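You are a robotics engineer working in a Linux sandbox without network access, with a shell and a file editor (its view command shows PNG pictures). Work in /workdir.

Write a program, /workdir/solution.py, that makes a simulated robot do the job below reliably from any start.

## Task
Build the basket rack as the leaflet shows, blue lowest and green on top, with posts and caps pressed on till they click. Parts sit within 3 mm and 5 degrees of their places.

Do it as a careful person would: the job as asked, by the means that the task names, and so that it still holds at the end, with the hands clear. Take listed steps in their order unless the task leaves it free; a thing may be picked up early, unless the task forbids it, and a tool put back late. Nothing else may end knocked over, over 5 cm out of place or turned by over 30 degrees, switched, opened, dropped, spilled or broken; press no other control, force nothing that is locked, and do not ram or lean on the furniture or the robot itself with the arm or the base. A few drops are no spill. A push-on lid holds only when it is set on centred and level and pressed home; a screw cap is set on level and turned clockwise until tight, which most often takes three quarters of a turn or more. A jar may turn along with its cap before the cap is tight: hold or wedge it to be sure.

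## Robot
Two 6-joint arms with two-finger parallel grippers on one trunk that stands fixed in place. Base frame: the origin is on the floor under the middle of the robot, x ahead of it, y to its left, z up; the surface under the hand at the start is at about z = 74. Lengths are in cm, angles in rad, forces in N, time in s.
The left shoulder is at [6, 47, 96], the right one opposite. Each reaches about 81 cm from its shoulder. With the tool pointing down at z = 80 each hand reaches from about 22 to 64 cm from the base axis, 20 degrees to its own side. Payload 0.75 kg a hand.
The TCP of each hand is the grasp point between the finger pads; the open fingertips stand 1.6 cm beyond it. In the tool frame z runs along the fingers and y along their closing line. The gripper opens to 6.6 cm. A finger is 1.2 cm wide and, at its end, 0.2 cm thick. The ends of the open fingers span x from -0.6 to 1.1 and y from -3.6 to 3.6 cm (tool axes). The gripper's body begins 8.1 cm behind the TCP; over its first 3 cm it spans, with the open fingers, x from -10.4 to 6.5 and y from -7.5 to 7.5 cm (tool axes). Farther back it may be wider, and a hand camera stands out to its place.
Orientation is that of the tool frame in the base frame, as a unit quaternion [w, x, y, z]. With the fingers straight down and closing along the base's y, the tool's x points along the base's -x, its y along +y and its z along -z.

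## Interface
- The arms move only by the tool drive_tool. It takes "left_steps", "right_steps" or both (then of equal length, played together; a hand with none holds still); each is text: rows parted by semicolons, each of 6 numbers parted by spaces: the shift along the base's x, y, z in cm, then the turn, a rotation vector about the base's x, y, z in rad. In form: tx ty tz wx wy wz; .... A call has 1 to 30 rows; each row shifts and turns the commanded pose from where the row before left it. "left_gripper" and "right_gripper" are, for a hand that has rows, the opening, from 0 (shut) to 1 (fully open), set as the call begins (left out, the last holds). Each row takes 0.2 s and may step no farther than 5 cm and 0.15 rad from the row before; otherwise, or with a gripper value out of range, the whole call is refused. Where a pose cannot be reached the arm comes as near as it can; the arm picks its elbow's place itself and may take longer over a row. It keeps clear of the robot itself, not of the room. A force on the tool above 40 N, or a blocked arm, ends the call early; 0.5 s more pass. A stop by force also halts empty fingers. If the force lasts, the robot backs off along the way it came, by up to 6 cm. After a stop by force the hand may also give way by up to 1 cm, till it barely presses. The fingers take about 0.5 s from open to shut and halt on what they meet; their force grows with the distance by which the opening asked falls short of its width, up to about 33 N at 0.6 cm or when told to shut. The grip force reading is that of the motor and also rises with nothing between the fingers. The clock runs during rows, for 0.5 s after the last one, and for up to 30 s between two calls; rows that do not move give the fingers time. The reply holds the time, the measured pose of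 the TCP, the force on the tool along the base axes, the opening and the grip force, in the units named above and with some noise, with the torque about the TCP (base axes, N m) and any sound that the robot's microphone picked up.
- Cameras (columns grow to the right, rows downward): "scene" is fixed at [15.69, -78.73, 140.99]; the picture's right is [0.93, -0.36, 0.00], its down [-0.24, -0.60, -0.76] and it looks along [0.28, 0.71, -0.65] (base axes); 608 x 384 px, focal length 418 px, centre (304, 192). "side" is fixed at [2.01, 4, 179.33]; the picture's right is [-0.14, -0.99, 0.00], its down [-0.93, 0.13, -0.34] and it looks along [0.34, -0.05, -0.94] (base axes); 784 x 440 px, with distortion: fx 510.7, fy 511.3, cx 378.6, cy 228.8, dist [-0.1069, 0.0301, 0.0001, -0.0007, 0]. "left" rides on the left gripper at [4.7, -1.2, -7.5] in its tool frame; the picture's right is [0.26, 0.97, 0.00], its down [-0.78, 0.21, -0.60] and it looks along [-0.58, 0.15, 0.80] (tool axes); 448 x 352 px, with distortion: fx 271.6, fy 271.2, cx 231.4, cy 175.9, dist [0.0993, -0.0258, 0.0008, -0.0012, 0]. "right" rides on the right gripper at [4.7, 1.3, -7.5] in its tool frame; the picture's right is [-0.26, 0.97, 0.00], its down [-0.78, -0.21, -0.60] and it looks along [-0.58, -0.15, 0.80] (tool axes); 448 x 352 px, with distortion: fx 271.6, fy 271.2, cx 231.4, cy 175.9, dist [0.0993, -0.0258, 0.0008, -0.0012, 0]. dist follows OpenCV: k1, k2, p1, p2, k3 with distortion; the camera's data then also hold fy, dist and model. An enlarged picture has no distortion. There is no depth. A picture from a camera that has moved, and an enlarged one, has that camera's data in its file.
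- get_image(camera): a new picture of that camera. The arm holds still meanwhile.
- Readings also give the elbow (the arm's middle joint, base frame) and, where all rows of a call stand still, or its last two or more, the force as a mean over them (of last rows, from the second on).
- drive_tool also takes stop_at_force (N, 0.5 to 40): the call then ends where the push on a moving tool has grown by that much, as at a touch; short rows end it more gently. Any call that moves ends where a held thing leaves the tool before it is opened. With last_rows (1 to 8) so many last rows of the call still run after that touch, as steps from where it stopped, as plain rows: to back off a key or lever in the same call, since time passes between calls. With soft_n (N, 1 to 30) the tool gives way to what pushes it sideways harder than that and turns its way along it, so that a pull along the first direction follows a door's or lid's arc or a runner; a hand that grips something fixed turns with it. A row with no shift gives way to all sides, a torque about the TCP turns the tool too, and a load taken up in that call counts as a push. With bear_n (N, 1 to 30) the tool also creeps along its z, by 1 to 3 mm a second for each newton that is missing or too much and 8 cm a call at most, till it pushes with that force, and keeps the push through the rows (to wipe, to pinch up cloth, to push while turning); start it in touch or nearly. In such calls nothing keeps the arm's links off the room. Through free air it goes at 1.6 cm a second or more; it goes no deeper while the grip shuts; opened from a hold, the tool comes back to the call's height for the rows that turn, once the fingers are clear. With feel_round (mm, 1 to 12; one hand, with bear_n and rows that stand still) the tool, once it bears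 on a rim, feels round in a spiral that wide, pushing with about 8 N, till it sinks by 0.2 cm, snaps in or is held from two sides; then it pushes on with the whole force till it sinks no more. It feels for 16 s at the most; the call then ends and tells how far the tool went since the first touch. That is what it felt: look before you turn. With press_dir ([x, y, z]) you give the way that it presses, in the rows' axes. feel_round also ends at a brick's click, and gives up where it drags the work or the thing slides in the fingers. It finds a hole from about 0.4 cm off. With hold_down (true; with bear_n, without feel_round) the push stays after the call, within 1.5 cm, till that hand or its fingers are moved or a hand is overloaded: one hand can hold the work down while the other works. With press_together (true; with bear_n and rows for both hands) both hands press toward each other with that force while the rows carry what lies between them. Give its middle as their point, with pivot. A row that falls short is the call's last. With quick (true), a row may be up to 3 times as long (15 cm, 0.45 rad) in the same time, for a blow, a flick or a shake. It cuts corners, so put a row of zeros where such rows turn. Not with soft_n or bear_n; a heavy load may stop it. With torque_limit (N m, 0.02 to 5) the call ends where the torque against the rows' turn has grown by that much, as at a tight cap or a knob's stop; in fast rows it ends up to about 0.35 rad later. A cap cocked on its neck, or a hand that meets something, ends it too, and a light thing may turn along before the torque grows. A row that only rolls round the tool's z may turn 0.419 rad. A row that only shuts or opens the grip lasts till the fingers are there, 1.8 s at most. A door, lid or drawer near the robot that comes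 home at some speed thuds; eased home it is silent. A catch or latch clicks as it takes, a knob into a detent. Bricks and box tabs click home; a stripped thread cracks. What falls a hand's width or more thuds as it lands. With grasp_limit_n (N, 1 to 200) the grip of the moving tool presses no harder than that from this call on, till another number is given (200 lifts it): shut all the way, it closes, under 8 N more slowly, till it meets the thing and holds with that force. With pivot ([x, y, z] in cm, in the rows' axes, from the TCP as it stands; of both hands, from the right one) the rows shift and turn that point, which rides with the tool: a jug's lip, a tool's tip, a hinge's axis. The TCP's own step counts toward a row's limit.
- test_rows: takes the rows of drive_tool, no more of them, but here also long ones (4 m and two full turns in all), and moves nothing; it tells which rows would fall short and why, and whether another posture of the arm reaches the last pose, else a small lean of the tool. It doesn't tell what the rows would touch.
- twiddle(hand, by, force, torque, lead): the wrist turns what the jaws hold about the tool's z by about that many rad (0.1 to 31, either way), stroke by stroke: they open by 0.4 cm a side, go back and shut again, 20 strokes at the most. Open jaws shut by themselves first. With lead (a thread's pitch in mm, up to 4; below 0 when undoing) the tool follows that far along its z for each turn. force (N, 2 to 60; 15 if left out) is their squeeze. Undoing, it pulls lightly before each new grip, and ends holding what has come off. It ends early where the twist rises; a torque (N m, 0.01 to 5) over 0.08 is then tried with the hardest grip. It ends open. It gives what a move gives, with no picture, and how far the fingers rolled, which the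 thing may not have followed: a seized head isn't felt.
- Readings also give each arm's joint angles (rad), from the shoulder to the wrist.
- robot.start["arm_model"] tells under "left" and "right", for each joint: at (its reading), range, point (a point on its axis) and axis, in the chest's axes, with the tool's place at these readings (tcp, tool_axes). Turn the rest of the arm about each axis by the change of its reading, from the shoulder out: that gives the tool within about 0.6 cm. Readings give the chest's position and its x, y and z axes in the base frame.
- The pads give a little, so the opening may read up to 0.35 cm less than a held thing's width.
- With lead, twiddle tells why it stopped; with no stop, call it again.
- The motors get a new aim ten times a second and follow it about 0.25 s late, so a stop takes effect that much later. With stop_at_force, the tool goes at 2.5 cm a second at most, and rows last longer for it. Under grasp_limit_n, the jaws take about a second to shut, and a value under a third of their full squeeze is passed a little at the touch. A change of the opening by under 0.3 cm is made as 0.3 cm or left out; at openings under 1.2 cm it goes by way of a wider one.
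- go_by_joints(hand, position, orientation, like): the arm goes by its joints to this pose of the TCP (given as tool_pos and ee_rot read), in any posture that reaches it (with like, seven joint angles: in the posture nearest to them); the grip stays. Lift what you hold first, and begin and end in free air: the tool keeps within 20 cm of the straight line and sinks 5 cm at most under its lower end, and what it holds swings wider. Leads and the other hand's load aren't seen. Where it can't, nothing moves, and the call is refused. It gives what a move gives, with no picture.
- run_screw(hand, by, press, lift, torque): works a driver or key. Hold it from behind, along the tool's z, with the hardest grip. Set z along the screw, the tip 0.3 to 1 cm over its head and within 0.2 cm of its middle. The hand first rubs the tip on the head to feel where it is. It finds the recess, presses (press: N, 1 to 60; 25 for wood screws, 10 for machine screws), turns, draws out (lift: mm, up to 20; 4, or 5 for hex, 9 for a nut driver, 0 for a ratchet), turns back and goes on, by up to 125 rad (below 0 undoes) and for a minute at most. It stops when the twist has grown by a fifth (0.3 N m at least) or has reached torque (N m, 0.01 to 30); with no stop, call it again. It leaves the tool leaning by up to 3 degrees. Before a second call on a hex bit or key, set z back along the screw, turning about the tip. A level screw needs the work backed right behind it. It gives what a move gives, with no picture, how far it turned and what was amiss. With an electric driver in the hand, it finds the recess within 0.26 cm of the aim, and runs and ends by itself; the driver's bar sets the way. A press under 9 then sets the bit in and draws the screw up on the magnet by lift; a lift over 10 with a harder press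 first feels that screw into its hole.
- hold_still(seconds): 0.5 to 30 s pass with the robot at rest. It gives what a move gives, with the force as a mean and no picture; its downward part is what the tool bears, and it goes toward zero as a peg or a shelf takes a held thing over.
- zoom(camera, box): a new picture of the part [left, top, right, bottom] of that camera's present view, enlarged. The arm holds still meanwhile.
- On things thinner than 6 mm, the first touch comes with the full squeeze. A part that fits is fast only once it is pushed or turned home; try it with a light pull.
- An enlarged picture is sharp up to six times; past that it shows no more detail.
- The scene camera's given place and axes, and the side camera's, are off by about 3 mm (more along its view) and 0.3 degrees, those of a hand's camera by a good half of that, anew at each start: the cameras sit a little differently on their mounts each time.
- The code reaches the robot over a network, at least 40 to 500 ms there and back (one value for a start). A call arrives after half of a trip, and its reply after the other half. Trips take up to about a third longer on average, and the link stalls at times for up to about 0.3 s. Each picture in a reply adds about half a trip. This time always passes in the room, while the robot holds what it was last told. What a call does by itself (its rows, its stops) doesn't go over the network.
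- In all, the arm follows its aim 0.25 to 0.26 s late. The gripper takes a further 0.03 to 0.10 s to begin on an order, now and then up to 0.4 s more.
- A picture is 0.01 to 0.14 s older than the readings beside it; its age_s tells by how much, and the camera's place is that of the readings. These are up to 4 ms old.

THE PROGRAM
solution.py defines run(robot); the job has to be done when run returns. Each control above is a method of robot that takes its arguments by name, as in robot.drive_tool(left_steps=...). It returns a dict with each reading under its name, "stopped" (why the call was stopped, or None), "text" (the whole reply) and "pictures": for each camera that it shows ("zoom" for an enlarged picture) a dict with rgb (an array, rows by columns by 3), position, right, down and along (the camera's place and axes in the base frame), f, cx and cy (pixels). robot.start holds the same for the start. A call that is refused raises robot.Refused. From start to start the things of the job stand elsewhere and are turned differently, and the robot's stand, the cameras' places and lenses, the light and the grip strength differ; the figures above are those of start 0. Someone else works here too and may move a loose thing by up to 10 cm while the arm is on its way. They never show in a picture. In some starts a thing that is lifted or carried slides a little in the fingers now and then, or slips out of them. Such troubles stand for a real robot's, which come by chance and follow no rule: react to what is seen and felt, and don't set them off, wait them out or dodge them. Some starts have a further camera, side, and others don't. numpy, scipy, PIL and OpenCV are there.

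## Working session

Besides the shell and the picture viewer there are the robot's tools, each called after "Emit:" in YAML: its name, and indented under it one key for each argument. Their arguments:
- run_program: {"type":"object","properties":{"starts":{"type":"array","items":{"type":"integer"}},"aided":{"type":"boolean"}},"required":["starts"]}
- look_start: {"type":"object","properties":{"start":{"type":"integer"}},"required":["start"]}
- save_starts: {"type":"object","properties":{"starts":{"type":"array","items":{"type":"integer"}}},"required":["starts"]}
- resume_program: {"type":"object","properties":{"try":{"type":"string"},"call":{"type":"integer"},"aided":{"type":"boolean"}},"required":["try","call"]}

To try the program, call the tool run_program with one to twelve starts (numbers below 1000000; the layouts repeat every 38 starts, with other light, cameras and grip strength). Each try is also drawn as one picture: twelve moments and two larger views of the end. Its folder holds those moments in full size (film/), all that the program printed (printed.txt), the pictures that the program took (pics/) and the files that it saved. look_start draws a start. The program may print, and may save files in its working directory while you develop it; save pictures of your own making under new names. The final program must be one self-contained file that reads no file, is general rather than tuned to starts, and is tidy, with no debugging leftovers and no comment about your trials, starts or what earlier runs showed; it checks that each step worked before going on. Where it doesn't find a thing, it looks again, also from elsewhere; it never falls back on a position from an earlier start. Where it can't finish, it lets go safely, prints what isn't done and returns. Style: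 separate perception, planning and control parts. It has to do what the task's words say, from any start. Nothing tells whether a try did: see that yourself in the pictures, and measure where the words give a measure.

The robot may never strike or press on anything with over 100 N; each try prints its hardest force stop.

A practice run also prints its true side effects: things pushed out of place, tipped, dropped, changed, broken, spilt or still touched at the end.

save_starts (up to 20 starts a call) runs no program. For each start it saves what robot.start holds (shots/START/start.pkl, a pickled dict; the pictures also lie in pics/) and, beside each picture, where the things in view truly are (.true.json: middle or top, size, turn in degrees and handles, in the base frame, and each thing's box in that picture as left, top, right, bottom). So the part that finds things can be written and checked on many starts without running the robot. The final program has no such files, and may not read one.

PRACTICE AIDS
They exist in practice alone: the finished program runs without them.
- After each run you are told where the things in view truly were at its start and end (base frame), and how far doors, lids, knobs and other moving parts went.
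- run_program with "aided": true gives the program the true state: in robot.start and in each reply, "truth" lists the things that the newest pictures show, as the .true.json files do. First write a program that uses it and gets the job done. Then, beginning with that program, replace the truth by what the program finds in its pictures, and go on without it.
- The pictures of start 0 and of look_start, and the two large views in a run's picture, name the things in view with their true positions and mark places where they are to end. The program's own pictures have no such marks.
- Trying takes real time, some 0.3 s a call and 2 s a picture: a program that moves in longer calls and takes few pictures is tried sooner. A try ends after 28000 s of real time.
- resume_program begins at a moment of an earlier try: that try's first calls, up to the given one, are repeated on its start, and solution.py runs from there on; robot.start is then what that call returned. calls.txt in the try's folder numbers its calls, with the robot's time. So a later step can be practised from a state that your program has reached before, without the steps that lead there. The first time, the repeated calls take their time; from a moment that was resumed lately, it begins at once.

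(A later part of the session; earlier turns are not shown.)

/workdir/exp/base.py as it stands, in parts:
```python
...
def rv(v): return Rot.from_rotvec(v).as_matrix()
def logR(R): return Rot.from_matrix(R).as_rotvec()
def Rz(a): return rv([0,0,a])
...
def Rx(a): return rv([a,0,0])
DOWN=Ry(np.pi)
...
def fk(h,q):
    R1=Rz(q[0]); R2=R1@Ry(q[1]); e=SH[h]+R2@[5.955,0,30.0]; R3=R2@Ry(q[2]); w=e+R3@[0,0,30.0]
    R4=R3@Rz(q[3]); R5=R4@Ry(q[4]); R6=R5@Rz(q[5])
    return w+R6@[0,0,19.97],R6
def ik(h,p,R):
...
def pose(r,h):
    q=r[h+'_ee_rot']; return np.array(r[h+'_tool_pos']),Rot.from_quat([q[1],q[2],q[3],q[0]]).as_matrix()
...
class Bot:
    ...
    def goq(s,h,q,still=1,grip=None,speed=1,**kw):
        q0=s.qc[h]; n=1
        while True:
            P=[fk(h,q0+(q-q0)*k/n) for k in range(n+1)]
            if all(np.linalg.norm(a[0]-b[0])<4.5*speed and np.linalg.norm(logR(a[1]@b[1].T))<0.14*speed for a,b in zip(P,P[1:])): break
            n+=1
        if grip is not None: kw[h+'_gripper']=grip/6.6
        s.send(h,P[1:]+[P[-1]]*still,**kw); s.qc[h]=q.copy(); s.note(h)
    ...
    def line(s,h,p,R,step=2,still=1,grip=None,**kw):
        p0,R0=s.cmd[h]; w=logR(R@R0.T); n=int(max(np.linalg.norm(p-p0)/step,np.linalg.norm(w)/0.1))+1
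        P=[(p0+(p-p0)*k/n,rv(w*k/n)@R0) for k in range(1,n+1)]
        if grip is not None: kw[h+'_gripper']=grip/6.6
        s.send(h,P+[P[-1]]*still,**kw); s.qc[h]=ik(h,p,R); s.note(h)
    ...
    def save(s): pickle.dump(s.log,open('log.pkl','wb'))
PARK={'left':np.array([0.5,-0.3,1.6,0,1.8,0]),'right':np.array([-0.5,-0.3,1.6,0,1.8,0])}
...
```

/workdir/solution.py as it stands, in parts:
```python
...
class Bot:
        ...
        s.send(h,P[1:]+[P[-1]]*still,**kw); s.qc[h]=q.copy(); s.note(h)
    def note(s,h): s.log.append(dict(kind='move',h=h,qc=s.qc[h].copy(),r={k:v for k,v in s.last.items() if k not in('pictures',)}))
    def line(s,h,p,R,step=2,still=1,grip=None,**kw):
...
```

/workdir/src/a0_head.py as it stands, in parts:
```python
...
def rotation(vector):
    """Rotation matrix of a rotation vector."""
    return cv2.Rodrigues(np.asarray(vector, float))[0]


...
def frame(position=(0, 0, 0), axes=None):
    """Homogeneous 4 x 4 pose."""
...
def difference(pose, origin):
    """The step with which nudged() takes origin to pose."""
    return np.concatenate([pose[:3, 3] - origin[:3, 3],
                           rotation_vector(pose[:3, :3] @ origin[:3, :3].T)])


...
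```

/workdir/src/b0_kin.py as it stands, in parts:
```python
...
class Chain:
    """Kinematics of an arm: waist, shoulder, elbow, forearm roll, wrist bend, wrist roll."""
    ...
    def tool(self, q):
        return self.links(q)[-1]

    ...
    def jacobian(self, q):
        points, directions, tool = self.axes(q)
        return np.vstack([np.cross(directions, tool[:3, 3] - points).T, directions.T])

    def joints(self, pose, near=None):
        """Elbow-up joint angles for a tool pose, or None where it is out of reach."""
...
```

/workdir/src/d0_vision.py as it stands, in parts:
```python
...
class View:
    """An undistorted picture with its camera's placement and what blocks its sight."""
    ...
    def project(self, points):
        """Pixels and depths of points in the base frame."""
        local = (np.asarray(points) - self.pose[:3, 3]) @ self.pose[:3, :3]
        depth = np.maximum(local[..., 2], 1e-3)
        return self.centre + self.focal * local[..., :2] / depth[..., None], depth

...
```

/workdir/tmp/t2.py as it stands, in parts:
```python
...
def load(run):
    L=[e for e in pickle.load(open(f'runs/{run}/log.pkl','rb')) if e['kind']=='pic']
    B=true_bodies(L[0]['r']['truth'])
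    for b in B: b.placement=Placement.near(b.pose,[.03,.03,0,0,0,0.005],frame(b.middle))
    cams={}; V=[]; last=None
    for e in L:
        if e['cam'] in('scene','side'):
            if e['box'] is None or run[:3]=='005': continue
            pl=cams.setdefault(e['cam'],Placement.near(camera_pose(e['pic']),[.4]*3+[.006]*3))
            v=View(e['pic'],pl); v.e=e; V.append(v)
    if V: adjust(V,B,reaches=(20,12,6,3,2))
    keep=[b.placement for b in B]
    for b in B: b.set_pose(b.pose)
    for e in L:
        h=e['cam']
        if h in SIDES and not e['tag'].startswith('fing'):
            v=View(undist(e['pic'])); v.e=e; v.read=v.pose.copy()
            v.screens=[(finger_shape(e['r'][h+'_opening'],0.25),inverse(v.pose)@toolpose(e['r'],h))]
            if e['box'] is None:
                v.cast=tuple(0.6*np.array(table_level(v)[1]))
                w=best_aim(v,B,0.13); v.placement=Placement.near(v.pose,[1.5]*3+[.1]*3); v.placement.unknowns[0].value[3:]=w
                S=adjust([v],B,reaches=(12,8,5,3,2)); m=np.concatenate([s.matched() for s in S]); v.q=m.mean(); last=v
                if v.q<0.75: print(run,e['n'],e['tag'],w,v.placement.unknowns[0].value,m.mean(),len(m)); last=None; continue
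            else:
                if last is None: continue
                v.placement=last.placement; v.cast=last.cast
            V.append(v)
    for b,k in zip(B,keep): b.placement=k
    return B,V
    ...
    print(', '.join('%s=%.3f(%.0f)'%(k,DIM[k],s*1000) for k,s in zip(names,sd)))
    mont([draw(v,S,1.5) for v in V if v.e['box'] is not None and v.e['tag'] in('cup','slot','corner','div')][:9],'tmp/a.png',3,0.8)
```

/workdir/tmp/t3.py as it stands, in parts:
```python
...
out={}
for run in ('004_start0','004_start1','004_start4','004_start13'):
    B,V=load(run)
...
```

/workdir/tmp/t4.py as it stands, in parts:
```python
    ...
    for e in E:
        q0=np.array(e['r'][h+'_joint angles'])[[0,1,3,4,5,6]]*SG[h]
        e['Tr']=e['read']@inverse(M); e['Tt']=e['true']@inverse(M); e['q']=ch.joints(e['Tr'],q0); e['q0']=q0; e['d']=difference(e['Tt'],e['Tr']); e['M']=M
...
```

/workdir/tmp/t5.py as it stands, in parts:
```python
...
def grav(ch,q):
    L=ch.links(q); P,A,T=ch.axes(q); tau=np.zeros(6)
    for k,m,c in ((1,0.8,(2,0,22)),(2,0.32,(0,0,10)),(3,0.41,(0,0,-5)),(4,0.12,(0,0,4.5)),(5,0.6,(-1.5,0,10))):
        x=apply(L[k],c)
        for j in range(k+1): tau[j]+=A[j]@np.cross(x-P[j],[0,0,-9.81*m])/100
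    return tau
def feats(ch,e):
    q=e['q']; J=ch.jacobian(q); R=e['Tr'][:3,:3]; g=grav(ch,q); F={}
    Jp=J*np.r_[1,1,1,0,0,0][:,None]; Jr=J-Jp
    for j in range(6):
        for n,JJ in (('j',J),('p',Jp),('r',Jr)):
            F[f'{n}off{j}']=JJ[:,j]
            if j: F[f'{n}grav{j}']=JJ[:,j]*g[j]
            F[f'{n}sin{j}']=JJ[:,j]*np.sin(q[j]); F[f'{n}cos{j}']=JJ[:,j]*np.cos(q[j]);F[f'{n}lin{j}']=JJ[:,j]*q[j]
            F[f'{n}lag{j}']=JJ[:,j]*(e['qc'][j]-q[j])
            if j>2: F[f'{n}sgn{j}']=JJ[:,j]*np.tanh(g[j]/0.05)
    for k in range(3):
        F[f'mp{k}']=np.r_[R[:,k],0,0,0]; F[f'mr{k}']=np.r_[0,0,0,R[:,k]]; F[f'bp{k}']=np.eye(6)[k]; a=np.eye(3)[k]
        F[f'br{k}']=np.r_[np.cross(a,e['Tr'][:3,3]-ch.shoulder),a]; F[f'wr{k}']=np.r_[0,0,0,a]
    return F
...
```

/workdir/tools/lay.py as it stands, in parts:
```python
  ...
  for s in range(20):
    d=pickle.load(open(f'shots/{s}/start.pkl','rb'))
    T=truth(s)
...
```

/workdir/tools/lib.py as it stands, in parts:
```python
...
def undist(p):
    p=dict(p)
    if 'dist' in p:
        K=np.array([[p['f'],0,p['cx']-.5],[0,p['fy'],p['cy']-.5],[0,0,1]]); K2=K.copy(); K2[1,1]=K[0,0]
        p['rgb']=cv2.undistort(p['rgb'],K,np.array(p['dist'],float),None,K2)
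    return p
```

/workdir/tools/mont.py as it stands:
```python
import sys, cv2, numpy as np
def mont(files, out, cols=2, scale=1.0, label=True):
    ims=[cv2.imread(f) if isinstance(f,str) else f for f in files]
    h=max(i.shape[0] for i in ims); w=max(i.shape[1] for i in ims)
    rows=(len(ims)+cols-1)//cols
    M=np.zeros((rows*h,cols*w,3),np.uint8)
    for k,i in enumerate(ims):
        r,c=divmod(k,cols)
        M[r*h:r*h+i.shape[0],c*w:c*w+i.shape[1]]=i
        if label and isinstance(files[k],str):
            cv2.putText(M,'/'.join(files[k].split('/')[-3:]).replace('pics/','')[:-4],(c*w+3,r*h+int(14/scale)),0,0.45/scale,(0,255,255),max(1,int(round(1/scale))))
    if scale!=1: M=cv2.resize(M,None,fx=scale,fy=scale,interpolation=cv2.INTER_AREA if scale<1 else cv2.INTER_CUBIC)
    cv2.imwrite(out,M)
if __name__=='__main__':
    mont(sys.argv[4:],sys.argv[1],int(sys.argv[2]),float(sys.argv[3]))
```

```bash
cd /workdir && cat > tmp/t6.py <<'EOF'
__name__='x'
exec(open('tmp/t5.py').read().split('def feats')[0])
SG={'left':np.array([-1,1,1,-1,1,-1.]),'right':np.ones(6)}
ims=[]
for run in ('004_start0','004_start1','004_start4','004_start13'):
  L=[e for e in pickle.load(open(f'runs/{run}/log.pkl','rb')) if e['kind']=='move']
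  for h in SIDES:
    ch=Chain([6,47 if h=='left' else -47,96]); X=[];Y=[];G=[];S=[]; prev=None
    for e in L:
        if e['h']!=h: continue
        r=e['r']; q=np.array(r[h+'_joint angles'])[[0,1,3,4,5,6]]*SG[h]
        if prev is not None and h+'_mean force' in r:
            J=ch.jacobian(q); Y.append(-(J[:3].T@r[h+'_mean force']/100+J[3:].T@r[h+'_wrist_torque'])); X.append(e['qc']-q); G.append(grav(ch,q)); S.append(e['qc']-prev)
        prev=e['qc']
    X,Y,G,S=map(np.array,(X,Y,G,S)); o=''
    for j in range(6):
        m=np.abs(S[:,j])>0.08; m[45:]=False
        a=np.linalg.lstsq(np.c_[np.sign(S[m,j]),G[m,j],np.sign(S[m,j])*np.abs(G[m,j])],X[m,j],rcond=1e-3); res=X[m,j]-np.c_[np.sign(S[m,j]),G[m,j],np.sign(S[m,j])*np.abs(G[m,j])]@a[0]
        k=np.linalg.lstsq(np.c_[X[:,j],G[:,j]],Y[:,j],rcond=1e-5)[0]
        o+='|%4.1f %4.1f %4.1f (%.1f) K%4.0f %4.2f '%(*(a[0]*1e3),res.std()*1e3,*k)
    print(o)
    if h=='right' and run in('004_start0','004_start4'):
      for j in range(6):
        im=np.full((300,300,3),255,np.uint8); cv2.line(im,(0,150),(300,150),(0,0,0)); cv2.line(im,(150,0),(150,300),(0,0,0)); gs=max(np.abs(G[:,j]).max(),.01)
        for i,(x,g,s) in enumerate(zip(X[:45,j],G[:,j],S[:,j])): cv2.circle(im,(int(150+140*(g/gs if j else s)),int(150-x*3000)),3,(0,0,255) if s>0.05 else (255,0,0) if s<-.05 else (0,200,0),-1)
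        cv2.putText(im,'%d g=%.2f'%(j,gs),(3,14),0,.5,(0,0,0)); ims.append(im)
mont(ims,'tmp/a.png',6,0.8)
EOF
python3 tmp/t6.py
```

```text
| 2.8  0.0  0.0 (8.8) K  15 0.00 | 1.1 -2.0  2.4 (20.3) K   3 -0.04 |100.3  5.4 -28.9 (30.8) K  13 -0.04 |11.8 -45.4 -39.0 (28.7) K  -1 -0.03 | 7.4 46.5 11.8 (24.5) K   1 -0.25 | 1.6 -371.0 309.4 (31.4) K  -0 0.09 
| 2.2  0.0  0.0 (7.2) K -10 0.00 | 7.8 -2.7  1.5 (12.8) K   4 -0.02 |59.0  5.5 -16.9 (24.6) K  10 -0.06 | 4.0 -53.2 12.2 (24.4) K   0 0.20 |-4.3 -51.7 55.3 (23.0) K   2 0.10 |17.9 -318.7 -632.2 (26.0) K  -0 -0.48 
| 3.1  0.0  0.0 (5.6) K  18 0.00 |10.2 -2.0  1.0 (13.8) K   3 -0.04 |78.9  1.1 -22.3 (21.0) K  32 -0.01 | 7.5 -22.1 -15.1 (20.0) K  -2 0.09 | 5.1 18.8 15.6 (18.3) K  -5 -0.56 | 2.2 -192.3 204.6 (20.5) K  -0 0.25 
| 3.8  0.0  0.0 (9.5) K  -7 0.00 | 2.2 -2.1  2.1 (15.7) K   0 -0.02 |-0.1  6.6  1.3 (22.7) K  18 -0.07 | 3.7 -58.6  4.4 (29.3) K   1 0.29 |-4.1 -28.8 63.6 (22.7) K   1 0.32 |20.7 -422.6 -667.8 (31.2) K  -0 -0.41 
| 2.2  0.0  0.0 (7.4) K  11 0.00 | 2.9 -2.2  2.1 (13.1) K   2 -0.04 |78.5  0.9 -22.0 (21.7) K  34 -0.02 | 6.8 -34.3 -15.7 (20.1) K  -1 -0.05 | 6.5 -7.8 -8.0 (19.5) K  -5 -0.16 | 1.9 -183.5 201.5 (20.8) K   0 0.29 
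| 2.6  0.0  0.0 (7.7) K -11 0.00 | 3.4 -2.7  2.1 (13.2) K  -3 -0.03 |-0.7  4.1  2.3 (16.9) K  45 -0.10 | 1.7 -54.5  0.8 (24.5) K   0 0.29 |-1.1 -57.4 29.4 (16.2) K  -1 0.45 |13.4 -364.1 -338.9 (25.9) K   0 -0.33 
| 3.7  0.0  0.0 (7.7) K   9 0.00 |12.0 -3.0  0.7 (17.0) K   2 -0.05 |87.8  4.9 -26.1 (29.5) K  10 -0.07 | 6.2 -37.4 -18.6 (23.6) K  -2 -0.03 | 7.0 32.5 -2.6 (21.8) K   4 -0.74 | 3.8 -255.1 281.3 (27.2) K  -0 -0.04 
| 3.8  0.0  0.0 (8.2) K  -4 0.00 | 9.1 -3.0  1.4 (13.3) K   5 -0.02 |19.0  7.6 -4.9 (21.1) K  11 -0.07 | 4.6 -62.7  3.1 (27.0) K  -0 0.08 |-3.7 -57.1 34.5 (21.7) K   2 0.04 |18.8 -411.5 -509.3 (28.6) K  -0 -0.36 
```

View /workdir/tmp/a.png

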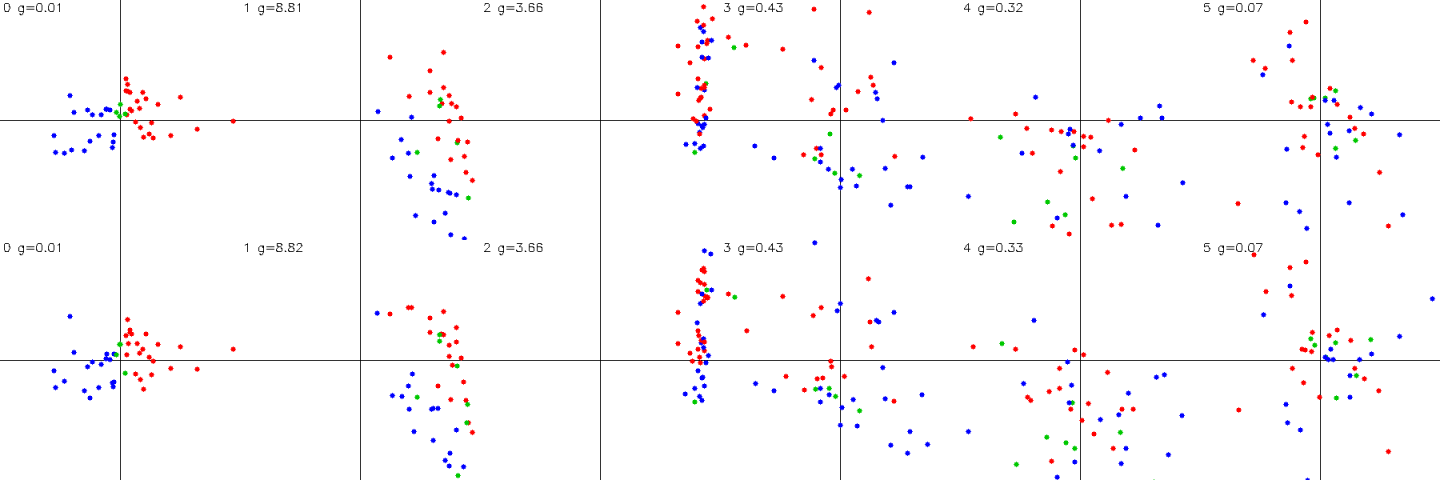

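```bash
cd /workdir && cat > tmp/t7.py <<'EOF'
exec(open('tools/lib.py').read())
D=pickle.load(open('tmp/cal2.pkl','rb'))
run,h='004_start0','right'; ch=Chain([6,-47,96]); t=0; prev=None
for e in D[run,h][:26]:
    C=ch.tool(e['qc']); r=e['r']; J=ch.jacobian(e['q']); tau=-(J[:3].T@r[h+'_mean force']/100+J[3:].T@r[h+'_wrist_torque'])
    print('%.1f'%(r['time']-t),np.round(e['qc']-(prev if prev is not None else 0),1),np.round((e['qc']-e['q0'])*1e3),np.round((e['qc']-e['q'])*1e3),np.round(difference(C,e['Tr'])*[10,10,10,1e3,1e3,1e3]),np.round(tau,1)); t=r['time']; prev=e['qc']
EOF
python3 tmp/t7.py
```

```text
12.5 [ 0.5 -0.1  2.   0.1  1.2 -0.3] [ 10.  10.   2. -12.  -2.   8.] [ 11.   9.   1. -13.  -3.   9.] [ -1.   1.  -3. -14.   1.   6.] [ 0.1  0.7  0.5  0.1  0.  -0. ]
2.0 [-0.1  0.1  0.1  0.4 -0.3  0. ] [ 5. 18. -1. -7. -8.  3.] [  6.  17.  -1.  -7. -10.   4.] [  1.   1.  -6. -11.   4.   2.] [-0.1  0.5  0.3  0.  -0.3  0.1]
2.3 [ 0.   0.3 -0.3 -0.1  0.4 -0.5] [  7.  12. -10. -16.  -5.   2.] [  9.  11. -10. -16.  -7.   2.] [  2.   2.  -3. -12. -11.  11.] [-0.5 -0.3 -2.1  0.1 -1.1 -0. ]
2.0 [ 0.2  0.1 -0.2 -0.4  0.  -0. ] [  9.   7.  -2. -17. -11.  12.] [ 10.   7.  -1. -19. -12.  13.] [  1.   2.  -3. -11. -18.   4.] [ 0.1 -0.5 -2.3  0.1 -1.3 -0. ]
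1.8 [ 0.1  0.1 -0.4 -0.1  0.2 -0. ] [ 12.  -0.   1. -25.  -7.   9.] [ 14.   1.   1. -26.  -8.  11.] [  0.   2.  -0. -14. -24.   6.] [ 0.5 -0.7 -2.5  0.  -1.6 -0. ]
1.9 [ 0.2  0.2 -0.2 -0.1  0.1  0. ] [ 11.   1.  -3. -20.  -4.   9.] [ 13.   3.  -6. -22.  -3.  10.] [ -1.   3.   1.  -8. -23.   6.] [ 0.5 -1.3 -3.  -0.1 -1.9 -0. ]
1.6 [-0.1  0.1 -0.2 -0.  -0.   0. ] [  4.  -9.  12. -23. -16.   9.] [  4.  -9.  13. -25. -17.   9.] [  3.  -1.   2.  -5. -29.  -1.] [ 0.7 -1.4 -3.  -0.1 -2.5  0. ]
2.0 [-0.1 -0.4  0.4 -0.2  0.2  0.1] [  5. -30.   9. -20.  -3.   9.] [  5. -29.   8. -20.  -3.  10.] [ -1.  -3.  12.   2. -36.  -3.] [-0.8 -0.   2.2  0.   2.1 -0. ]
2.4 [-0.1  0.3 -0.5  0.5 -0.  -0.5] [  5. -22.  38. -15. -34.  -4.] [  6. -24.  41. -16. -37.  -4.] [  0.   1.   0.  -0. -25.   4.] [-0.  -0.2 -0.9  0.1 -1.1 -0.1]
1.9 [ 0.1  0.   0.1 -0.2 -0.2 -0.2] [ 12. -32.  68. -21. -59.   8.] [ 13. -34.  67. -22. -60.   9.] [ -1.   3.  -1.   1. -35.   8.] [-0.   0.7  0.3 -0.1 -0.2 -0. ]
1.6 [-0.  -0.1  0.2 -0.   0.   0.1] [  3. -61.  47. -22. -39.  13.] [  5. -60.  46. -23. -41.  14.] [  1.  -2.  18.  17. -58.  -5.] [-0.3  0.8  3.2 -0.   2.8  0. ]
2.2 [-0.4 -0.   0.2  0.1 -0.  -0.4] [  3. -57.  41. -14. -43.   5.] [  5. -59.  43. -14. -44.   6.] [  1.  -0.  15.   2. -62.   3.] [-0.2  0.3  2.9 -0.   2.3 -0. ]
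2.0 [ 0.3 -0.1  0.3  0.  -0.3  0.2] [  6. -48.  31. -16. -41.   6.] [  8. -47.  30. -17. -42.   9.] [  2.   2.  13.  20. -58.   4.] [0.1 0.1 2.7 0.  1.9 0. ]
1.9 [ 0.1 -0.1  0.  -0.2 -0.2  0.2] [ 12. -39.  15. -28. -32.  25.] [ 12. -37.  15. -31. -34.  28.] [  2.   3.  16.  20. -61.  -3.] [ 0.1 -0.1  2.3  0.1  1.6 -0. ]
2.3 [ 0.1 -0.6  0.6 -0.1  0.   0.6] [ 15.  -8.  14. -28. -20.  36.] [ 17.  -6.  13. -29. -20.  38.] [  1.   1.  -1.  -2. -31.  -8.] [-0.  -0.   1.8  0.2  1.4  0. ]
2.2 [ 0.1 -0.1  0.1 -0.4  0.2 -0.3] [ 17. -16.  25. -28. -11.  31.] [ 19. -16.  25. -31. -10.  33.] [ -2.  -1.   0.  -6. -32.   4.] [-0.4 -0.1  1.8  0.4  1.4 -0. ]
2.6 [ 0.2  0.7 -0.5 -0.1 -0.3  0.5] [  5.  13. -12. -28. -13.  25.] [  6.  17. -14. -32. -10.  27.] [  4.   6.  -1.   6. -28.   4.] [ 0.8 -0.2 -2.  -0.3 -1.5 -0. ]
2.2 [ 0.1 -0.2  0.1  0.3  0.1  0.5] [  4. -27.  13. -15.  -0.  21.] [  5. -26.  12. -16.   1.  23.] [ -0.  -2.   9.  14. -22. -10.] [-0.5 -0.3  2.1  0.3  1.7  0. ]
2.5 [ 0.1  0.2  0.1 -0.2  0.4 -0.1] [  5.  21.  11. -16.   1.  19.] [  5.  21.  10. -17.   3.  19.] [  0.  -3.  -6. -28. -14.   1.] [0.  0.9 0.6 0.3 0.  0. ]
3.2 [-0.2  0.  -0.6  0.7  0.4  0.5] [ 2.  9. -5.  4.  2.  6.] [ 3.  9. -5.  4.  3.  7.] [-1.  2. -2. -5.  5. -4.] [ 0.  -0.4 -1.9  0.1 -0.9 -0. ]
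1.8 [-0.2  0.   0.2  0.1 -0.2  0.1] [  2.   6.  17.   3. -14.   5.] [  3.   6.  17.   3. -14.   5.] [-2.  0. -7. -6.  7. -4.] [-0.1  0.9  0.6 -0.1 -0.3 -0. ]
2.0 [ 0.2  0.1 -0.2 -0.  -0.2 -0.3] [  8.  10.  -3.  -6. -10.  -2.] [  8.   9.  -4.  -7. -10.  -1.] [-0.  4. -3.  0. -9. 10.] [-0.1 -0.5 -2.5 -0.  -1.9 -0. ]
2.1 [ 0.1 -0.2  0.5  0.1 -0.7  0.3] [  2. -23.  -6.   4.   6.   1.] [  4. -23.  -6.   3.   5.   2.] [ -1.   3.  12.  22. -10.   2.] [ 0.3 -0.3  2.1  0.1  1.3  0.1]
2.0 [ 0.  -0.2  0.3 -0.4  0.3  0.4] [ 3.  1.  0. -0. -7.  7.] [ 5. -0. -1. -1. -7.  8.] [-0.  2.  0.  8. -5. -2.] [-0.1  0.1  2.2  0.1  1.6 -0.1]
3.2 [-0.3 -0.1  0.1  0.1 -0.7  0.9] [ -9. -14.   8.  45. -26. -44.] [ -7. -14.   9.  41. -27. -41.] [  0.   2.   5.  32. -10.   9.] [-0.3 -0.4  1.9 -0.1  0.9 -0. ]
2.5 [ 0.5  0.6 -0.8 -0.2  0.3  0.5] [ -7.   7. -11.  24. -13. -22.] [ -6.   7. -13.  21. -14. -20.] [ 2.  5.  1. 18.  8.  8.] [ 0.5 -0.7 -2.4 -0.2 -1.4 -0. ]
```

```bash
cd /workdir && cat > tmp/t7.py <<'EOF'
import sys; sys.path[:0]=['exp']
from base import *
for run in ('004_start0','004_start1'):
  L=[e for e in pickle.load(open(f'runs/{run}/log.pkl','rb')) if e['kind']=='move' and e['h']=='right']
  h='right'; out=[]
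  for a,b in zip(L[1:46],L[2:47]):
    q0,q=a['qc'],b['qc']; n=1
    while True:
        P=[fk(h,q0+(q-q0)*k/n) for k in range(n+1)]
        if all(np.linalg.norm(a[0]-b[0])<4.5 and np.linalg.norm(logR(a[1]@b[1].T))<0.14 for a,b in zip(P,P[1:])): break
        n+=1
    W=[logR(y[1]@x[1].T) for x,y in zip(P,P[1:])]
    Ra,Rb=pose(a['r'],h)[1],pose(b['r'],h)[1]
    out.append(np.r_[logR(P[-1][1]@P[0][1].T@Ra@Rb.T),logR(rv(np.sum(W,0))@Ra@Rb.T),n/1e3,(b['r']['time']-a['r']['time']-0.2*n)/1e3]*1e3)
  out=np.array(out); print(np.round(out[:24:2],1)); print(out.std(0)); print({k for e in L for k in e['r'] if not k.startswith('left')})
EOF
python3 tmp/t7.py; cat > tmp/t8.py <<'EOF'
exec(open('tools/lib.py').read())
D=pickle.load(open('tmp/cal2.pkl','rb'))
for (run,h),E in D.items():
    ch=Chain([6,47 if h=='left' else -47,96])
    for k in ('Tr','Tt'):
        d=np.array([difference(ch.tool(e['qc']),e[k]) for e in E[:45]]); dt=np.array([x[3:]@e[k][:3,:3] for x,e in zip(d,E)])
        print(k,np.round(d.std(0)*[10,10,10,1e3,1e3,1e3],1),np.round(dt.std(0)*1e3),np.round(dt.mean(0)*1e3),end=' ')
    print()
EOF
python3 tmp/t8.py
```

```text
[[  2.6   0.2  -6.9   2.1   5.4  -6.1   4.    1.2]
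 [  0.4  -4.8  -8.4   2.7  -3.9  -6.4   4.    1.2]
 [ -0.6   4.3  -5.2  -0.1   4.2  -4.6   3.    1.3]
 [ 13.3 -12.2  -7.   13.3 -12.8  -7.1   4.    1.2]
 [ -2.6 -10.2   2.1  -3.5 -10.5   1.6   3.    1.3]
 [-10.4  -3.5  14.3 -11.4  -4.   11.    5.    1.2]
 [  5.   -1.8  -7.7   4.   -2.   -5.7   3.    1.3]
 [-14.8  -2.7  -2.8 -13.7  -8.6  -3.4   5.    1.2]
 [ 20.1   7.2  -8.1  23.1  10.5  -5.1   5.    1.2]
 [ 20.5 -10.4  -8.4  53.  -35.8   4.6  10.    1.2]
 [  9.1 -12.2  14.    9.6 -13.8  13.2   4.    1.2]
 [-13.    8.3  -9.6 -15.2   6.5  -1.3   4.    1.2]]
[16.563 14.085 10.461 58.137 28.035 27.581  4.024  0.056]
{'right_ee_rot', 'chest axes', 'right_elbow', 'chest position', 'right_tool_pos', "right joints allow a turn about the tool's z of", 'stopped', 'right_force', 'time', 'right_grip_force', 'truth', 'right_joint angles', 'right_wrist_torque', 'text', 'right_mean force', 'right_opening'}
[[  2.4   4.4  -9.2   2.    9.7  -8.4   4.    1.3]
 [ -0.4  -6.4  -4.7   1.9  -5.6  -2.7   4.    1.2]
 [  1.4   1.   -4.3   1.9   0.9  -3.8   3.    1.2]
 [  9.8 -12.1 -12.7   9.8 -12.7 -12.7   4.    1.2]
 [-15.6  -0.4  -5.6 -16.4  -0.7  -6.    3.    1.2]
 [ -7.8  -5.9  12.5  -8.8  -6.4   9.3   5.    1.3]
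 [ -1.8  -3.3  -5.9  -2.8  -3.5  -3.9   3.    1.2]
 [ -7.1  -6.5  -1.3  -5.9 -12.4  -1.8   5.    1.3]
 [ 19.6  13.7  -0.1  22.6  17.    2.9   5.    1.2]
 [ 29.1  -9.6 -13.4  61.6 -34.9  -0.2  10.    1.2]
 [ -0.8  -6.2  16.3  -0.3  -7.9  15.6   4.    1.2]
 [-16.    6.  -16.2 -18.2   4.1  -7.8   4.    1.2]]
[16.562 12.702 10.907 58.562 27.087 29.196  4.024  0.046]
{'right_ee_rot', 'chest axes', 'right_elbow', 'chest position', 'right_tool_pos', "right joints allow a turn about the tool's z of", 'stopped', 'right_force', 'time', 'right_grip_force', 'truth', 'right_joint angles', 'right_wrist_torque', 'text', 'right_mean force', 'right_opening'}
Tr [ 1.8  2.1  7.6 19.7 20.3  7.4] [21. 21. 10.] [13. 20. -1.] Tt [ 3.   3.1  8.2 20.  26.3 12.8] [31. 35. 10.] [ 16.  15. -35.] 
Tr [ 2.3  2.4  7.  18.8 22.6  9.1] [23. 20. 12.] [-20.  12.  -3.] Tt [ 3.7  3.5  7.2 16.8 21.  11.2] [36. 31. 12.] [-14.   7.   8.] 
Tr [ 1.6  2.4  6.7 20.2 21.5  7. ] [20. 17. 11.] [22. 17.  0.] Tt [ 4.5  5.4  8.4 40.7 36.2 23.7] [47. 47. 25.] [ -4.  17. -27.] 
Tr [ 2.2  2.   6.7 16.  18.4  7.2] [22. 21. 12.] [-14.   8.  -2.] Tt [ 2.7  2.7  7.1 24.9 29.5 15.8] [15. 11. 14.] [-17.  18. -33.] 
Tr [ 1.9  2.1  7.3 17.5 18.   6.6] [18. 18.  9.] [16. 15.  0.] Tt [ 3.6  3.7  7.7 23.5 23.  15.2] [44. 34. 19.] [ 32.  20. -11.] 
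Tr [ 2.   1.9  6.3 15.5 18.4  7.6] [20. 19. 10.] [-13.  10.  -1.] Tt [ 3.   3.   6.3 15.  21.1 13.2] [36. 34. 12.] [-5.  0. 20.] 
Tr [ 1.8  2.1  8.1 20.2 20.3  7.2] [20. 20. 11.] [18. 18.  0.] Tt [ 2.9  3.1  8.8 20.3 22.3 11.2] [34. 35. 12.] [22. 12. -6.] 
Tr [ 2.1  2.2  7.1 16.6 20.   8.2] [21. 20. 11.] [-14.  12.  -3.] Tt [ 4.1  4.4  8.  15.8 26.6 18.8] [54. 55. 23.] [  5.  -1. -20.] 
```

```bash
cd /workdir && cat > tmp/t6.py <<'EOF'
__name__='x'
exec(open('tmp/t5.py').read().split('def feats')[0])
from scipy.optimize import least_squares
ims=[]
for (run,h),E in D.items():
    ch=Chain([6,47 if h=='left' else -47,96]); E=E[:45]
    C=[ch.tool(e['qc']) for e in E]; Q=np.array([e['q0'] for e in E]); G=np.array([grav(ch,q) for q in Q]); S=np.diff([e['qc'] for e in E],axis=0,prepend=[E[0]['qc']])
    m=np.abs(S)>0.08
    def lag(x): return np.array([ch.joints(frame(c[:3,3]+x[:3],c[:3,:3]@rotation(x[3:6])),q) for c,q in zip(C,Q)])-Q
    def f(x): return np.r_[(lag(x)-G*x[6:12]-np.sign(S)*(x[12:18]+np.abs(G)*x[18:24]))[m],x[6:]*1e-2]*1e3
    s=least_squares(f,np.zeros(24),loss='soft_l1',f_scale=2,x_scale='jac'); x=s.x
    X=lag(x); res=np.where(m,X-G*x[6:12]-np.sign(S)*(x[12:18]+np.abs(G)*x[18:24]),np.nan)
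    print(h,np.round(x[:6]*[1,1,1,1e3,1e3,1e3],1),'1/K',np.round(x[7:12]*1e3,1),'fr',np.round(x[12:18]*1e3,1),'frG',np.round(x[19:24]*1e3,1),'res',np.round(np.nanstd(res,0)*1e3,1))
    if h=='right' and run in('004_start0','004_start4'):
      for j in range(6):
        im=np.full((300,300,3),255,np.uint8); cv2.line(im,(0,150),(300,150),(0,0,0)); cv2.line(im,(150,0),(150,300),(0,0,0)); gs=max(np.abs(G[:,j]).max(),.01)
        for i,(x,g,s) in enumerate(zip(X[:45,j],G[:,j],S[:,j])): cv2.circle(im,(int(150+140*(g/gs if j else s)),int(150-x*(1500 if j==1 else 5000))),3,(0,0,255) if s>0.05 else (255,0,0) if s<-.05 else (0,200,0),-1)
        cv2.putText(im,'%d g=%.2f'%(j,gs),(3,14),0,.5,(0,0,0)); ims.append(im)
mont(ims,'tmp/a.png',6,0.8)
EOF
python3 tmp/t6.py
```

```text
right [  0.1   0.    0.7  -9.2 -17.6   0.6] 1/K [ -3.1  -2.7 -11.2  14.8  47.3] fr [ 1.3 10.4 36.8  2.7  5.1  4.8] frG [   1.3   -9.2   -0.9   11.6 -138.9] res [ 2.9  5.5 11.5  4.1  7.6  4.7]
left [ -0.   -0.1   1.2  18.7 -13.8   2.9] 1/K [ -3.3  -2.4  -9.8   0.  -75.8] fr [  2.4  10.7 -30.6   2.8   4.7   3.2] frG [  1.6  12.7   3.9 -10.1 -29.7] res [ 4.2  6.5 10.8  3.3  5.8  4.3]
right [  0.   -0.1   1.  -19.9 -14.4  -2. ] 1/K [ -3.   -1.9 -12.8  17.3 -41.5] fr [ 2.9 11.1 18.4  4.3  2.5  7. ] frG [   0.8   -4.2   -0.3   21.1 -183.1] res [ 3.3  8.  11.1  3.7  3.7  4.9]
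left [ -0.1   0.1   0.7  14.6 -11.8   1.3] 1/K [ -3.5  -2.1  -9.5 -14.8   7.1] fr [ 3.1  8.5 25.4  3.   4.8  4.3] frG [ 1.6 -5.8  0.3 -5.5 12.4] res [3.6 4.6 7.3 3.8 4.4 5.2]
right [ -0.2   0.    0.8 -12.  -14.2  -3.6] 1/K [ -3.9  -0.6 -17.3  -3.4  13.4] fr [3.2 9.  6.1 1.5 3.5 2.6] frG [  1.4   0.6  -4.4  16.1 113.9] res [3.6 5.4 9.5 4.  4.8 5.6]
left [ -0.1   0.1   0.7  14.  -13.1   1.4] 1/K [ -3.8  -1.   -7.4 -31.9  65. ] fr [ 2.8 11.4 45.7  2.6  6.   4.5] frG [  1.2 -11.8   7.5 -33.  -26.4] res [2.4 6.  9.4 3.  6.1 3.7]
right [  0.1   0.1   0.8 -13.2 -15.9  -0.5] 1/K [ -3.3  -2.  -15.3  -8.5 -34.2] fr [ 3.3 10.6 23.2  3.7  6.   5.2] frG [  1.4  -5.5  -3.3 -18.8 -36.2] res [4.1 6.3 9.2 3.1 5.9 4.2]
left [  0.1  -0.1   0.8  14.5 -14.1   3.4] 1/K [ -2.9  -3.5 -10.9 -21.8 -63.1] fr [ 3.  12.5 20.7  1.7  8.7  2.7] frG [  1.1  -3.3   4.8 -39.5  21.4] res [ 3.2  6.5 13.9  3.4  6.5  5.9]
```

View /workdir/tmp/a.png

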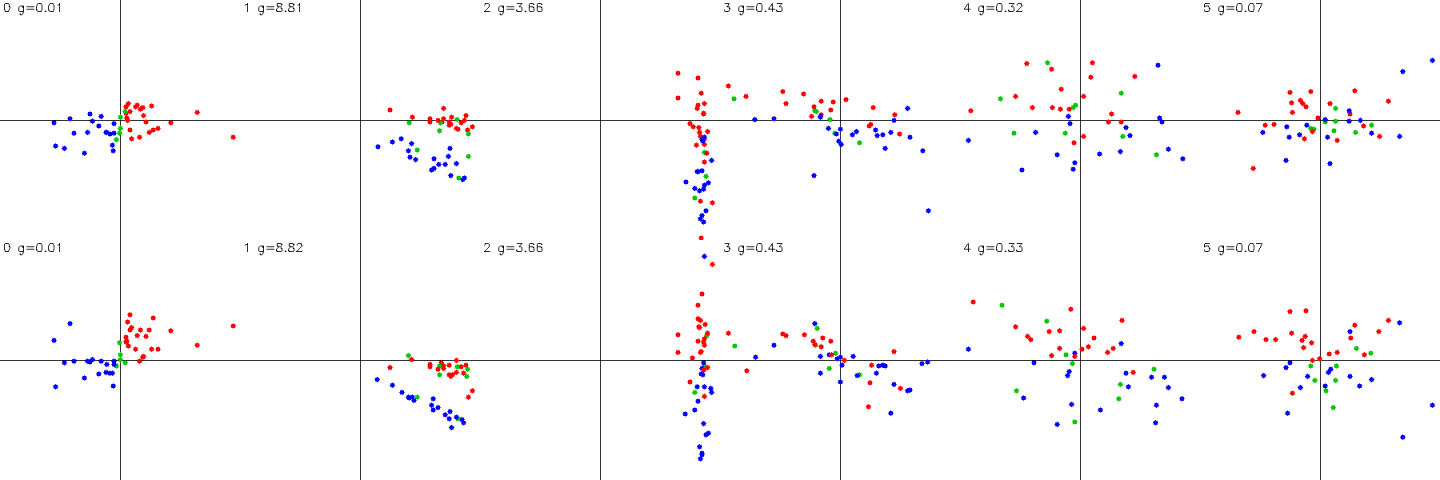

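```bash
cd /workdir
cat > tmp/g.py <<'EOF'
exec(open('tools/lib.py').read())
ims=[]
for s,cam,z in ((3,'scene',83.3),(9,'scene',83.3),(4,'side',74),(5,'scene',74),(10,'side',74),(13,'side',74)):
    v=View(undist(pickle.load(open(f'shots/{s}/start.pkl','rb'))['pictures'][cam])); S=3.2
    xx,yy=np.meshgrid(100-np.arange(130*S)/S,80-np.arange(160*S)/S,indexing='ij')
    px,_=v.project(np.stack([xx,yy,0*xx+z],-1)); im=cv2.remap(v.rgb[...,::-1],px.astype('f4'),None,1); im=(255*(im/255.)**0.7).astype(np.uint8); g=im.copy()
    for a in range(-20,100,10): cv2.line(g,(0,int((100-a)*S)),(999,int((100-a)*S)),(0,0,255)); cv2.putText(im,str(a),(0,int((100-a)*S)),0,0.35,(0,255,255))
    for a in range(-60,80,20): cv2.line(g,(int((80-a)*S),0),(int((80-a)*S),999),(0,0,255)); cv2.putText(im,str(a),(int((80-a)*S),10),0,0.35,(0,255,255))
    ims.append(cv2.addWeighted(im,0.75,g,0.25,0))
mont(ims,'tmp/a.png',3)
EOF
python3 tmp/g.py
```

```text
(no output)
```

View /workdir/tmp/a.png

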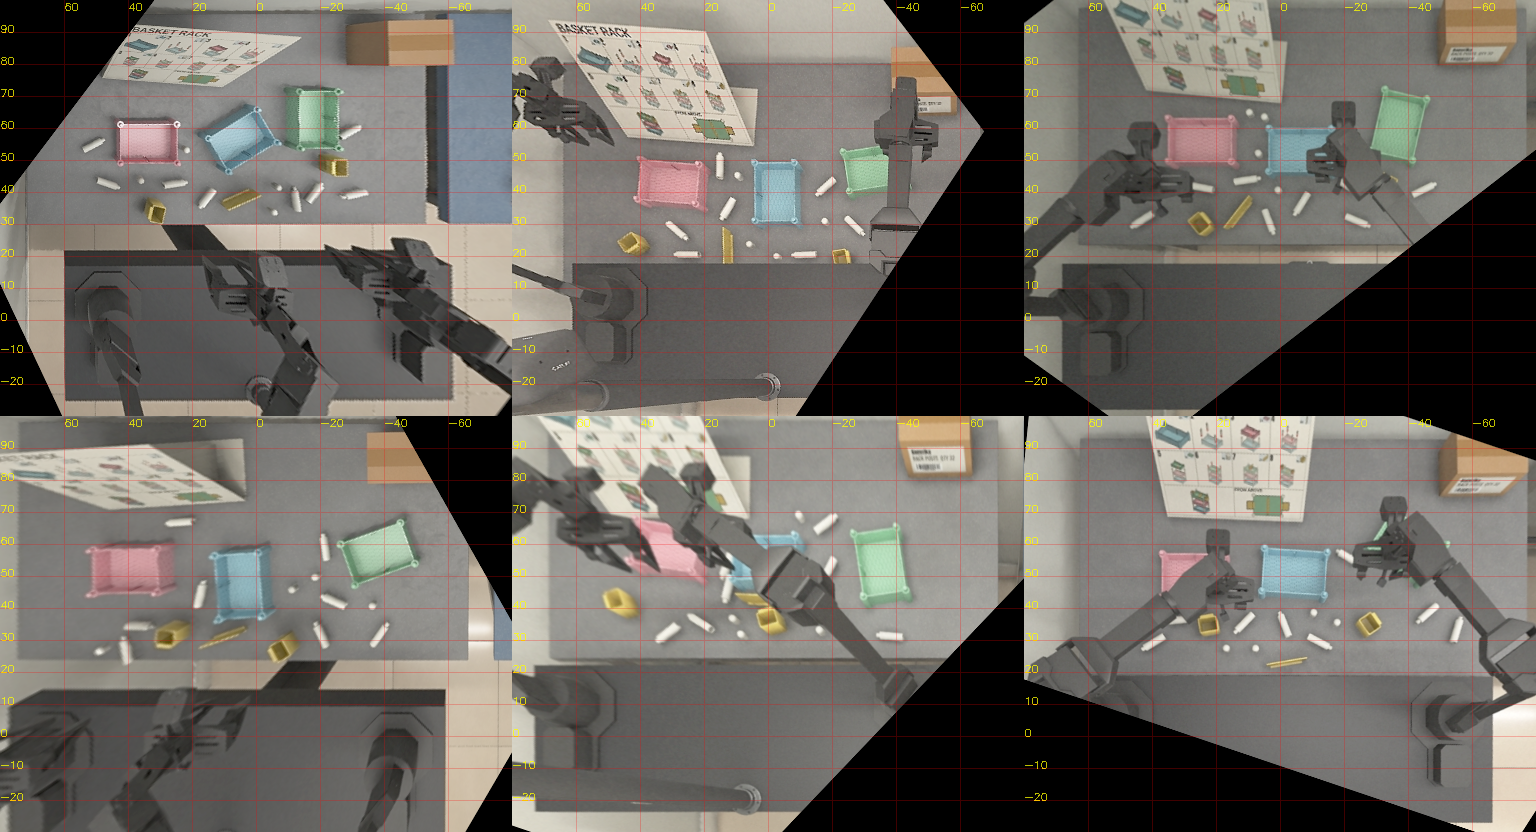

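```bash
cd /workdir && cat exp/base.py > solution.py; cat >> solution.py <<'EOF'
def run(robot):
    b=Bot(robot); h='right'
    b.goq('left',PARK['left']*[0,1,1,1,1,1]+[0,-0.3,0,0,0,0])
    amp=np.array([.002,.006,.005,.003,.003,.003])
    for p,R in ((np.array([36,-10,84.]),Rz(1.0)@DOWN),(np.array([40,-5,98.]),Rx(0.9)@Rz(-1.57)@DOWN)):
        q=ik(h,p,R); b.goq(h,q,2); b.log.append(dict(kind='mark',tag='ramp'))
        for s in [1]*6+[-1]*12+[1]*12: q=q+amp*s; b.goq(h,q,0)
        for k in range(4): b.goq(h,q,8)
        for s in [-1]*12: q=q+amp*s; b.goq(h,q,0)
        for k in range(4): b.goq(h,q,8)
        b.log.append(dict(kind='mark',tag=None))
    for R in (DOWN,Rx(0.6)@Rz(1.57)@DOWN):
        p=np.array([50,-50,78.]); b.goq(h,ik(h,p+[0,0,15],R),0,grip=0); b.line(h,p,R,still=2); b.log.append(dict(kind='mark',tag='press'))
        for k in range(24):
            b.line(h,b.cmd[h][0]-[0,0,0.25],R,still=2)
            if b.last['stopped'] or np.linalg.norm(b.r[h+'_force'])>31: break
        b.log.append(dict(kind='mark',tag=None))
        b.line(h,p+[0,0,15],R)
    b.save()
EOF
cat > tmp/t9.py <<'EOF'
__name__='x'
exec(open('tmp/t5.py').read().split('def feats')[0])
h='right'; ch=Chain([6,-47,96]); ims=[]
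for run in sorted(glob.glob('runs/006_*')):
  L=pickle.load(open(run+'/log.pkl','rb')); seg=[]; tag=None
  for e in L:
    if e['kind']=='mark':
        tag=e['tag']
        if tag: seg.append((tag,[]))
    elif tag: seg[-1][1].append(e)
  for tag,E in seg:
    Q=np.array([np.array(e['r'][h+'_joint angles'])[[0,1,3,4,5,6]] for e in E]); C=np.array([e['qc'] for e in E])
    if tag=='ramp':
      print('g',grav(ch,Q[0]))
      for j in range(6):
        im=np.full((260,260,3),255,np.uint8); s=120/np.abs(C[:,j]-C[11,j]).max(); P=np.c_[130+(C[:,j]-C[11,j])*s,130-(Q[:,j]-Q[:,j].mean())*s].astype(np.int32)
        for k in range(-5,6): cv2.line(im,(int(130+k*.01*s),0),(int(130+k*.01*s),260),(220,220,220)); cv2.line(im,(0,int(130+k*.01*s)),(260,int(130+k*.01*s)),(220,220,220))
        cv2.polylines(im,[P],False,(255,0,0)); [cv2.circle(im,tuple(p.tolist()),2,(0,0,255),-1) for p in P]; ims.append(im)
    elif run.endswith('t0'):
      for e,q,c in list(zip(E,Q,C))[1::2]:
        r=e['r']; J=ch.jacobian(q); print(r[h+'_tool_pos'],np.round((c-q)*1e3),r[h+'_mean force'],r[h+'_wrist_torque'],np.round(-J[:3].T@r[h+'_mean force']/100,1))
mont(ims,'tmp/a.png',6,0.9)
EOF
```

```text
(no output)
```

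Emit:
run_program:
  starts: [0,38]
  aided: true

```text
start 0: the program ran to its end; ended at 181 s after 143 calls; force stops 0; side effects: none; picture: runs/006_start0/film.png
truly, at the start (base frame, cm): rack basket middle [51.9, -7.0, 76.8], turned -87.0 degrees; rack basket middle [53.3, 21.3, 76.8], turned -87.0 degrees; rack basket middle [53.6, -30.4, 76.8], turned -180.0 degrees; basket divider middle [33.0, 8.3, 76.0], turned -176.0 degrees; hook-on cup middle [32.4, 22.0, 76.5], turned 4.0 degrees; hook-on cup middle [25.9, -25.5, 76.5], turned 12.0 degrees; rack post middle [37.3, 1.2, 75.0], turned -141.0 degrees; rack post middle [46.4, 38.3, 75.0], turned 58.0 degrees; rack post middle [28.6, -13.1, 75.0], turned 75.0 degrees; rack post middle [25.7, 32.7, 75.0], turned 153.0 degrees; rack post middle [31.5, -43.3, 75.0], turned -22.0 degrees; rack post middle [42.3, -42.6, 75.0], turned 163.0 degrees; rack post middle [36.7, -23.4, 75.0], turned -70.0 degrees; rack post middle [30.2, -34.5, 75.0], turned -123.0 degrees; corner cap middle [38.8, 19.8, 75.2], turned 121.0 degrees; corner cap middle [37.2, -10.3, 75.2], turned 150.0 degrees
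truly, at the end (base frame, cm): rack basket middle [51.9, -7.0, 76.8], turned -87.0 degrees; rack basket middle [53.3, 21.3, 76.8], turned -87.0 degrees; rack basket middle [53.6, -30.4, 76.8], turned -180.0 degrees; basket divider middle [33.0, 8.3, 76.0], turned -176.0 degrees; hook-on cup middle [32.4, 22.0, 76.5], turned 4.0 degrees; hook-on cup middle [25.9, -25.5, 76.5], turned 12.0 degrees; rack post middle [37.3, 1.2, 75.0], turned -141.0 degrees; rack post middle [46.4, 38.3, 75.0], turned 58.0 degrees; rack post middle [28.6, -13.1, 75.0], turned 75.0 degrees; rack post middle [25.7, 32.7, 75.0], turned 153.0 degrees; rack post middle [31.5, -43.3, 75.0], turned -22.0 degrees; rack post middle [42.3, -42.6, 75.0], turned 163.0 degrees; rack post middle [36.7, -23.4, 75.0], turned -70.0 degrees; rack post middle [30.2, -34.5, 75.0], turned -123.0 degrees; corner cap middle [38.8, 19.8, 75.2], turned 121.0 degrees; corner cap middle [37.2, -10.3, 75.2], turned 150.0 degrees

start 38: the program ran to its end; ended at 183 s after 140 calls; force stops 0; side effects: none; picture: runs/006_start38/film.png
truly, at the start (base frame, cm): rack basket middle [51.9, -7.0, 76.8], turned -88.0 degrees; rack basket middle [53.3, 21.3, 76.8], turned -87.0 degrees; rack basket middle [53.6, -30.4, 76.8], turned -180.0 degrees; basket divider middle [33.0, 8.3, 76.0], turned -176.0 degrees; hook-on cup middle [32.4, 22.0, 76.5], turned 3.0 degrees; hook-on cup middle [25.9, -25.5, 76.5], turned 12.0 degrees; rack post middle [37.3, 1.2, 75.0], turned -141.0 degrees; rack post middle [46.4, 38.3, 75.0], turned 58.0 degrees; rack post middle [28.6, -13.1, 75.0], turned 75.0 degrees; rack post middle [25.7, 32.7, 75.0], turned 153.0 degrees; rack post middle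 [31.5, -43.4, 75.0], turned -22.0 degrees; rack post middle [42.3, -42.6, 75.0], turned 163.0 degrees; rack post middle [36.7, -23.5, 75.0], turned -70.0 degrees; rack post middle [30.2, -34.5, 75.0], turned -123.0 degrees; corner cap middle [38.8, 19.8, 75.2], turned 121.0 degrees; corner cap middle [37.2, -10.3, 75.2], turned 150.0 degrees
truly, at the end (base frame, cm): rack basket middle [51.9, -7.0, 76.8], turned -88.0 degrees; rack basket middle [53.3, 21.3, 76.8], turned -87.0 degrees; rack basket middle [53.6, -30.4, 76.8], turned -180.0 degrees; basket divider middle [33.0, 8.3, 76.0], turned -176.0 degrees; hook-on cup middle [32.4, 22.0, 76.5], turned 3.0 degrees; hook-on cup middle [25.9, -25.5, 76.5], turned 12.0 degrees; rack post middle [37.3, 1.2, 75.0], turned -141.0 degrees; rack post middle [46.4, 38.3, 75.0], turned 58.0 degrees; rack post middle [28.6, -13.1, 75.0], turned 75.0 degrees; rack post middle [25.7, 32.7, 75.0], turned 153.0 degrees; rack post middle [31.5, -43.4, 75.0], turned -22.0 degrees; rack post middle [42.3, -42.6, 75.0], turned 163.0 degrees; rack post middle [36.7, -23.5, 75.0], turned -70.0 degrees; rack post middle [30.2, -34.5, 75.0], turned -123.0 degrees; corner cap middle [38.8, 19.8, 75.2], turned 121.0 degrees; corner cap middle [37.2, -10.3, 75.2], turned 150.0 degrees
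```

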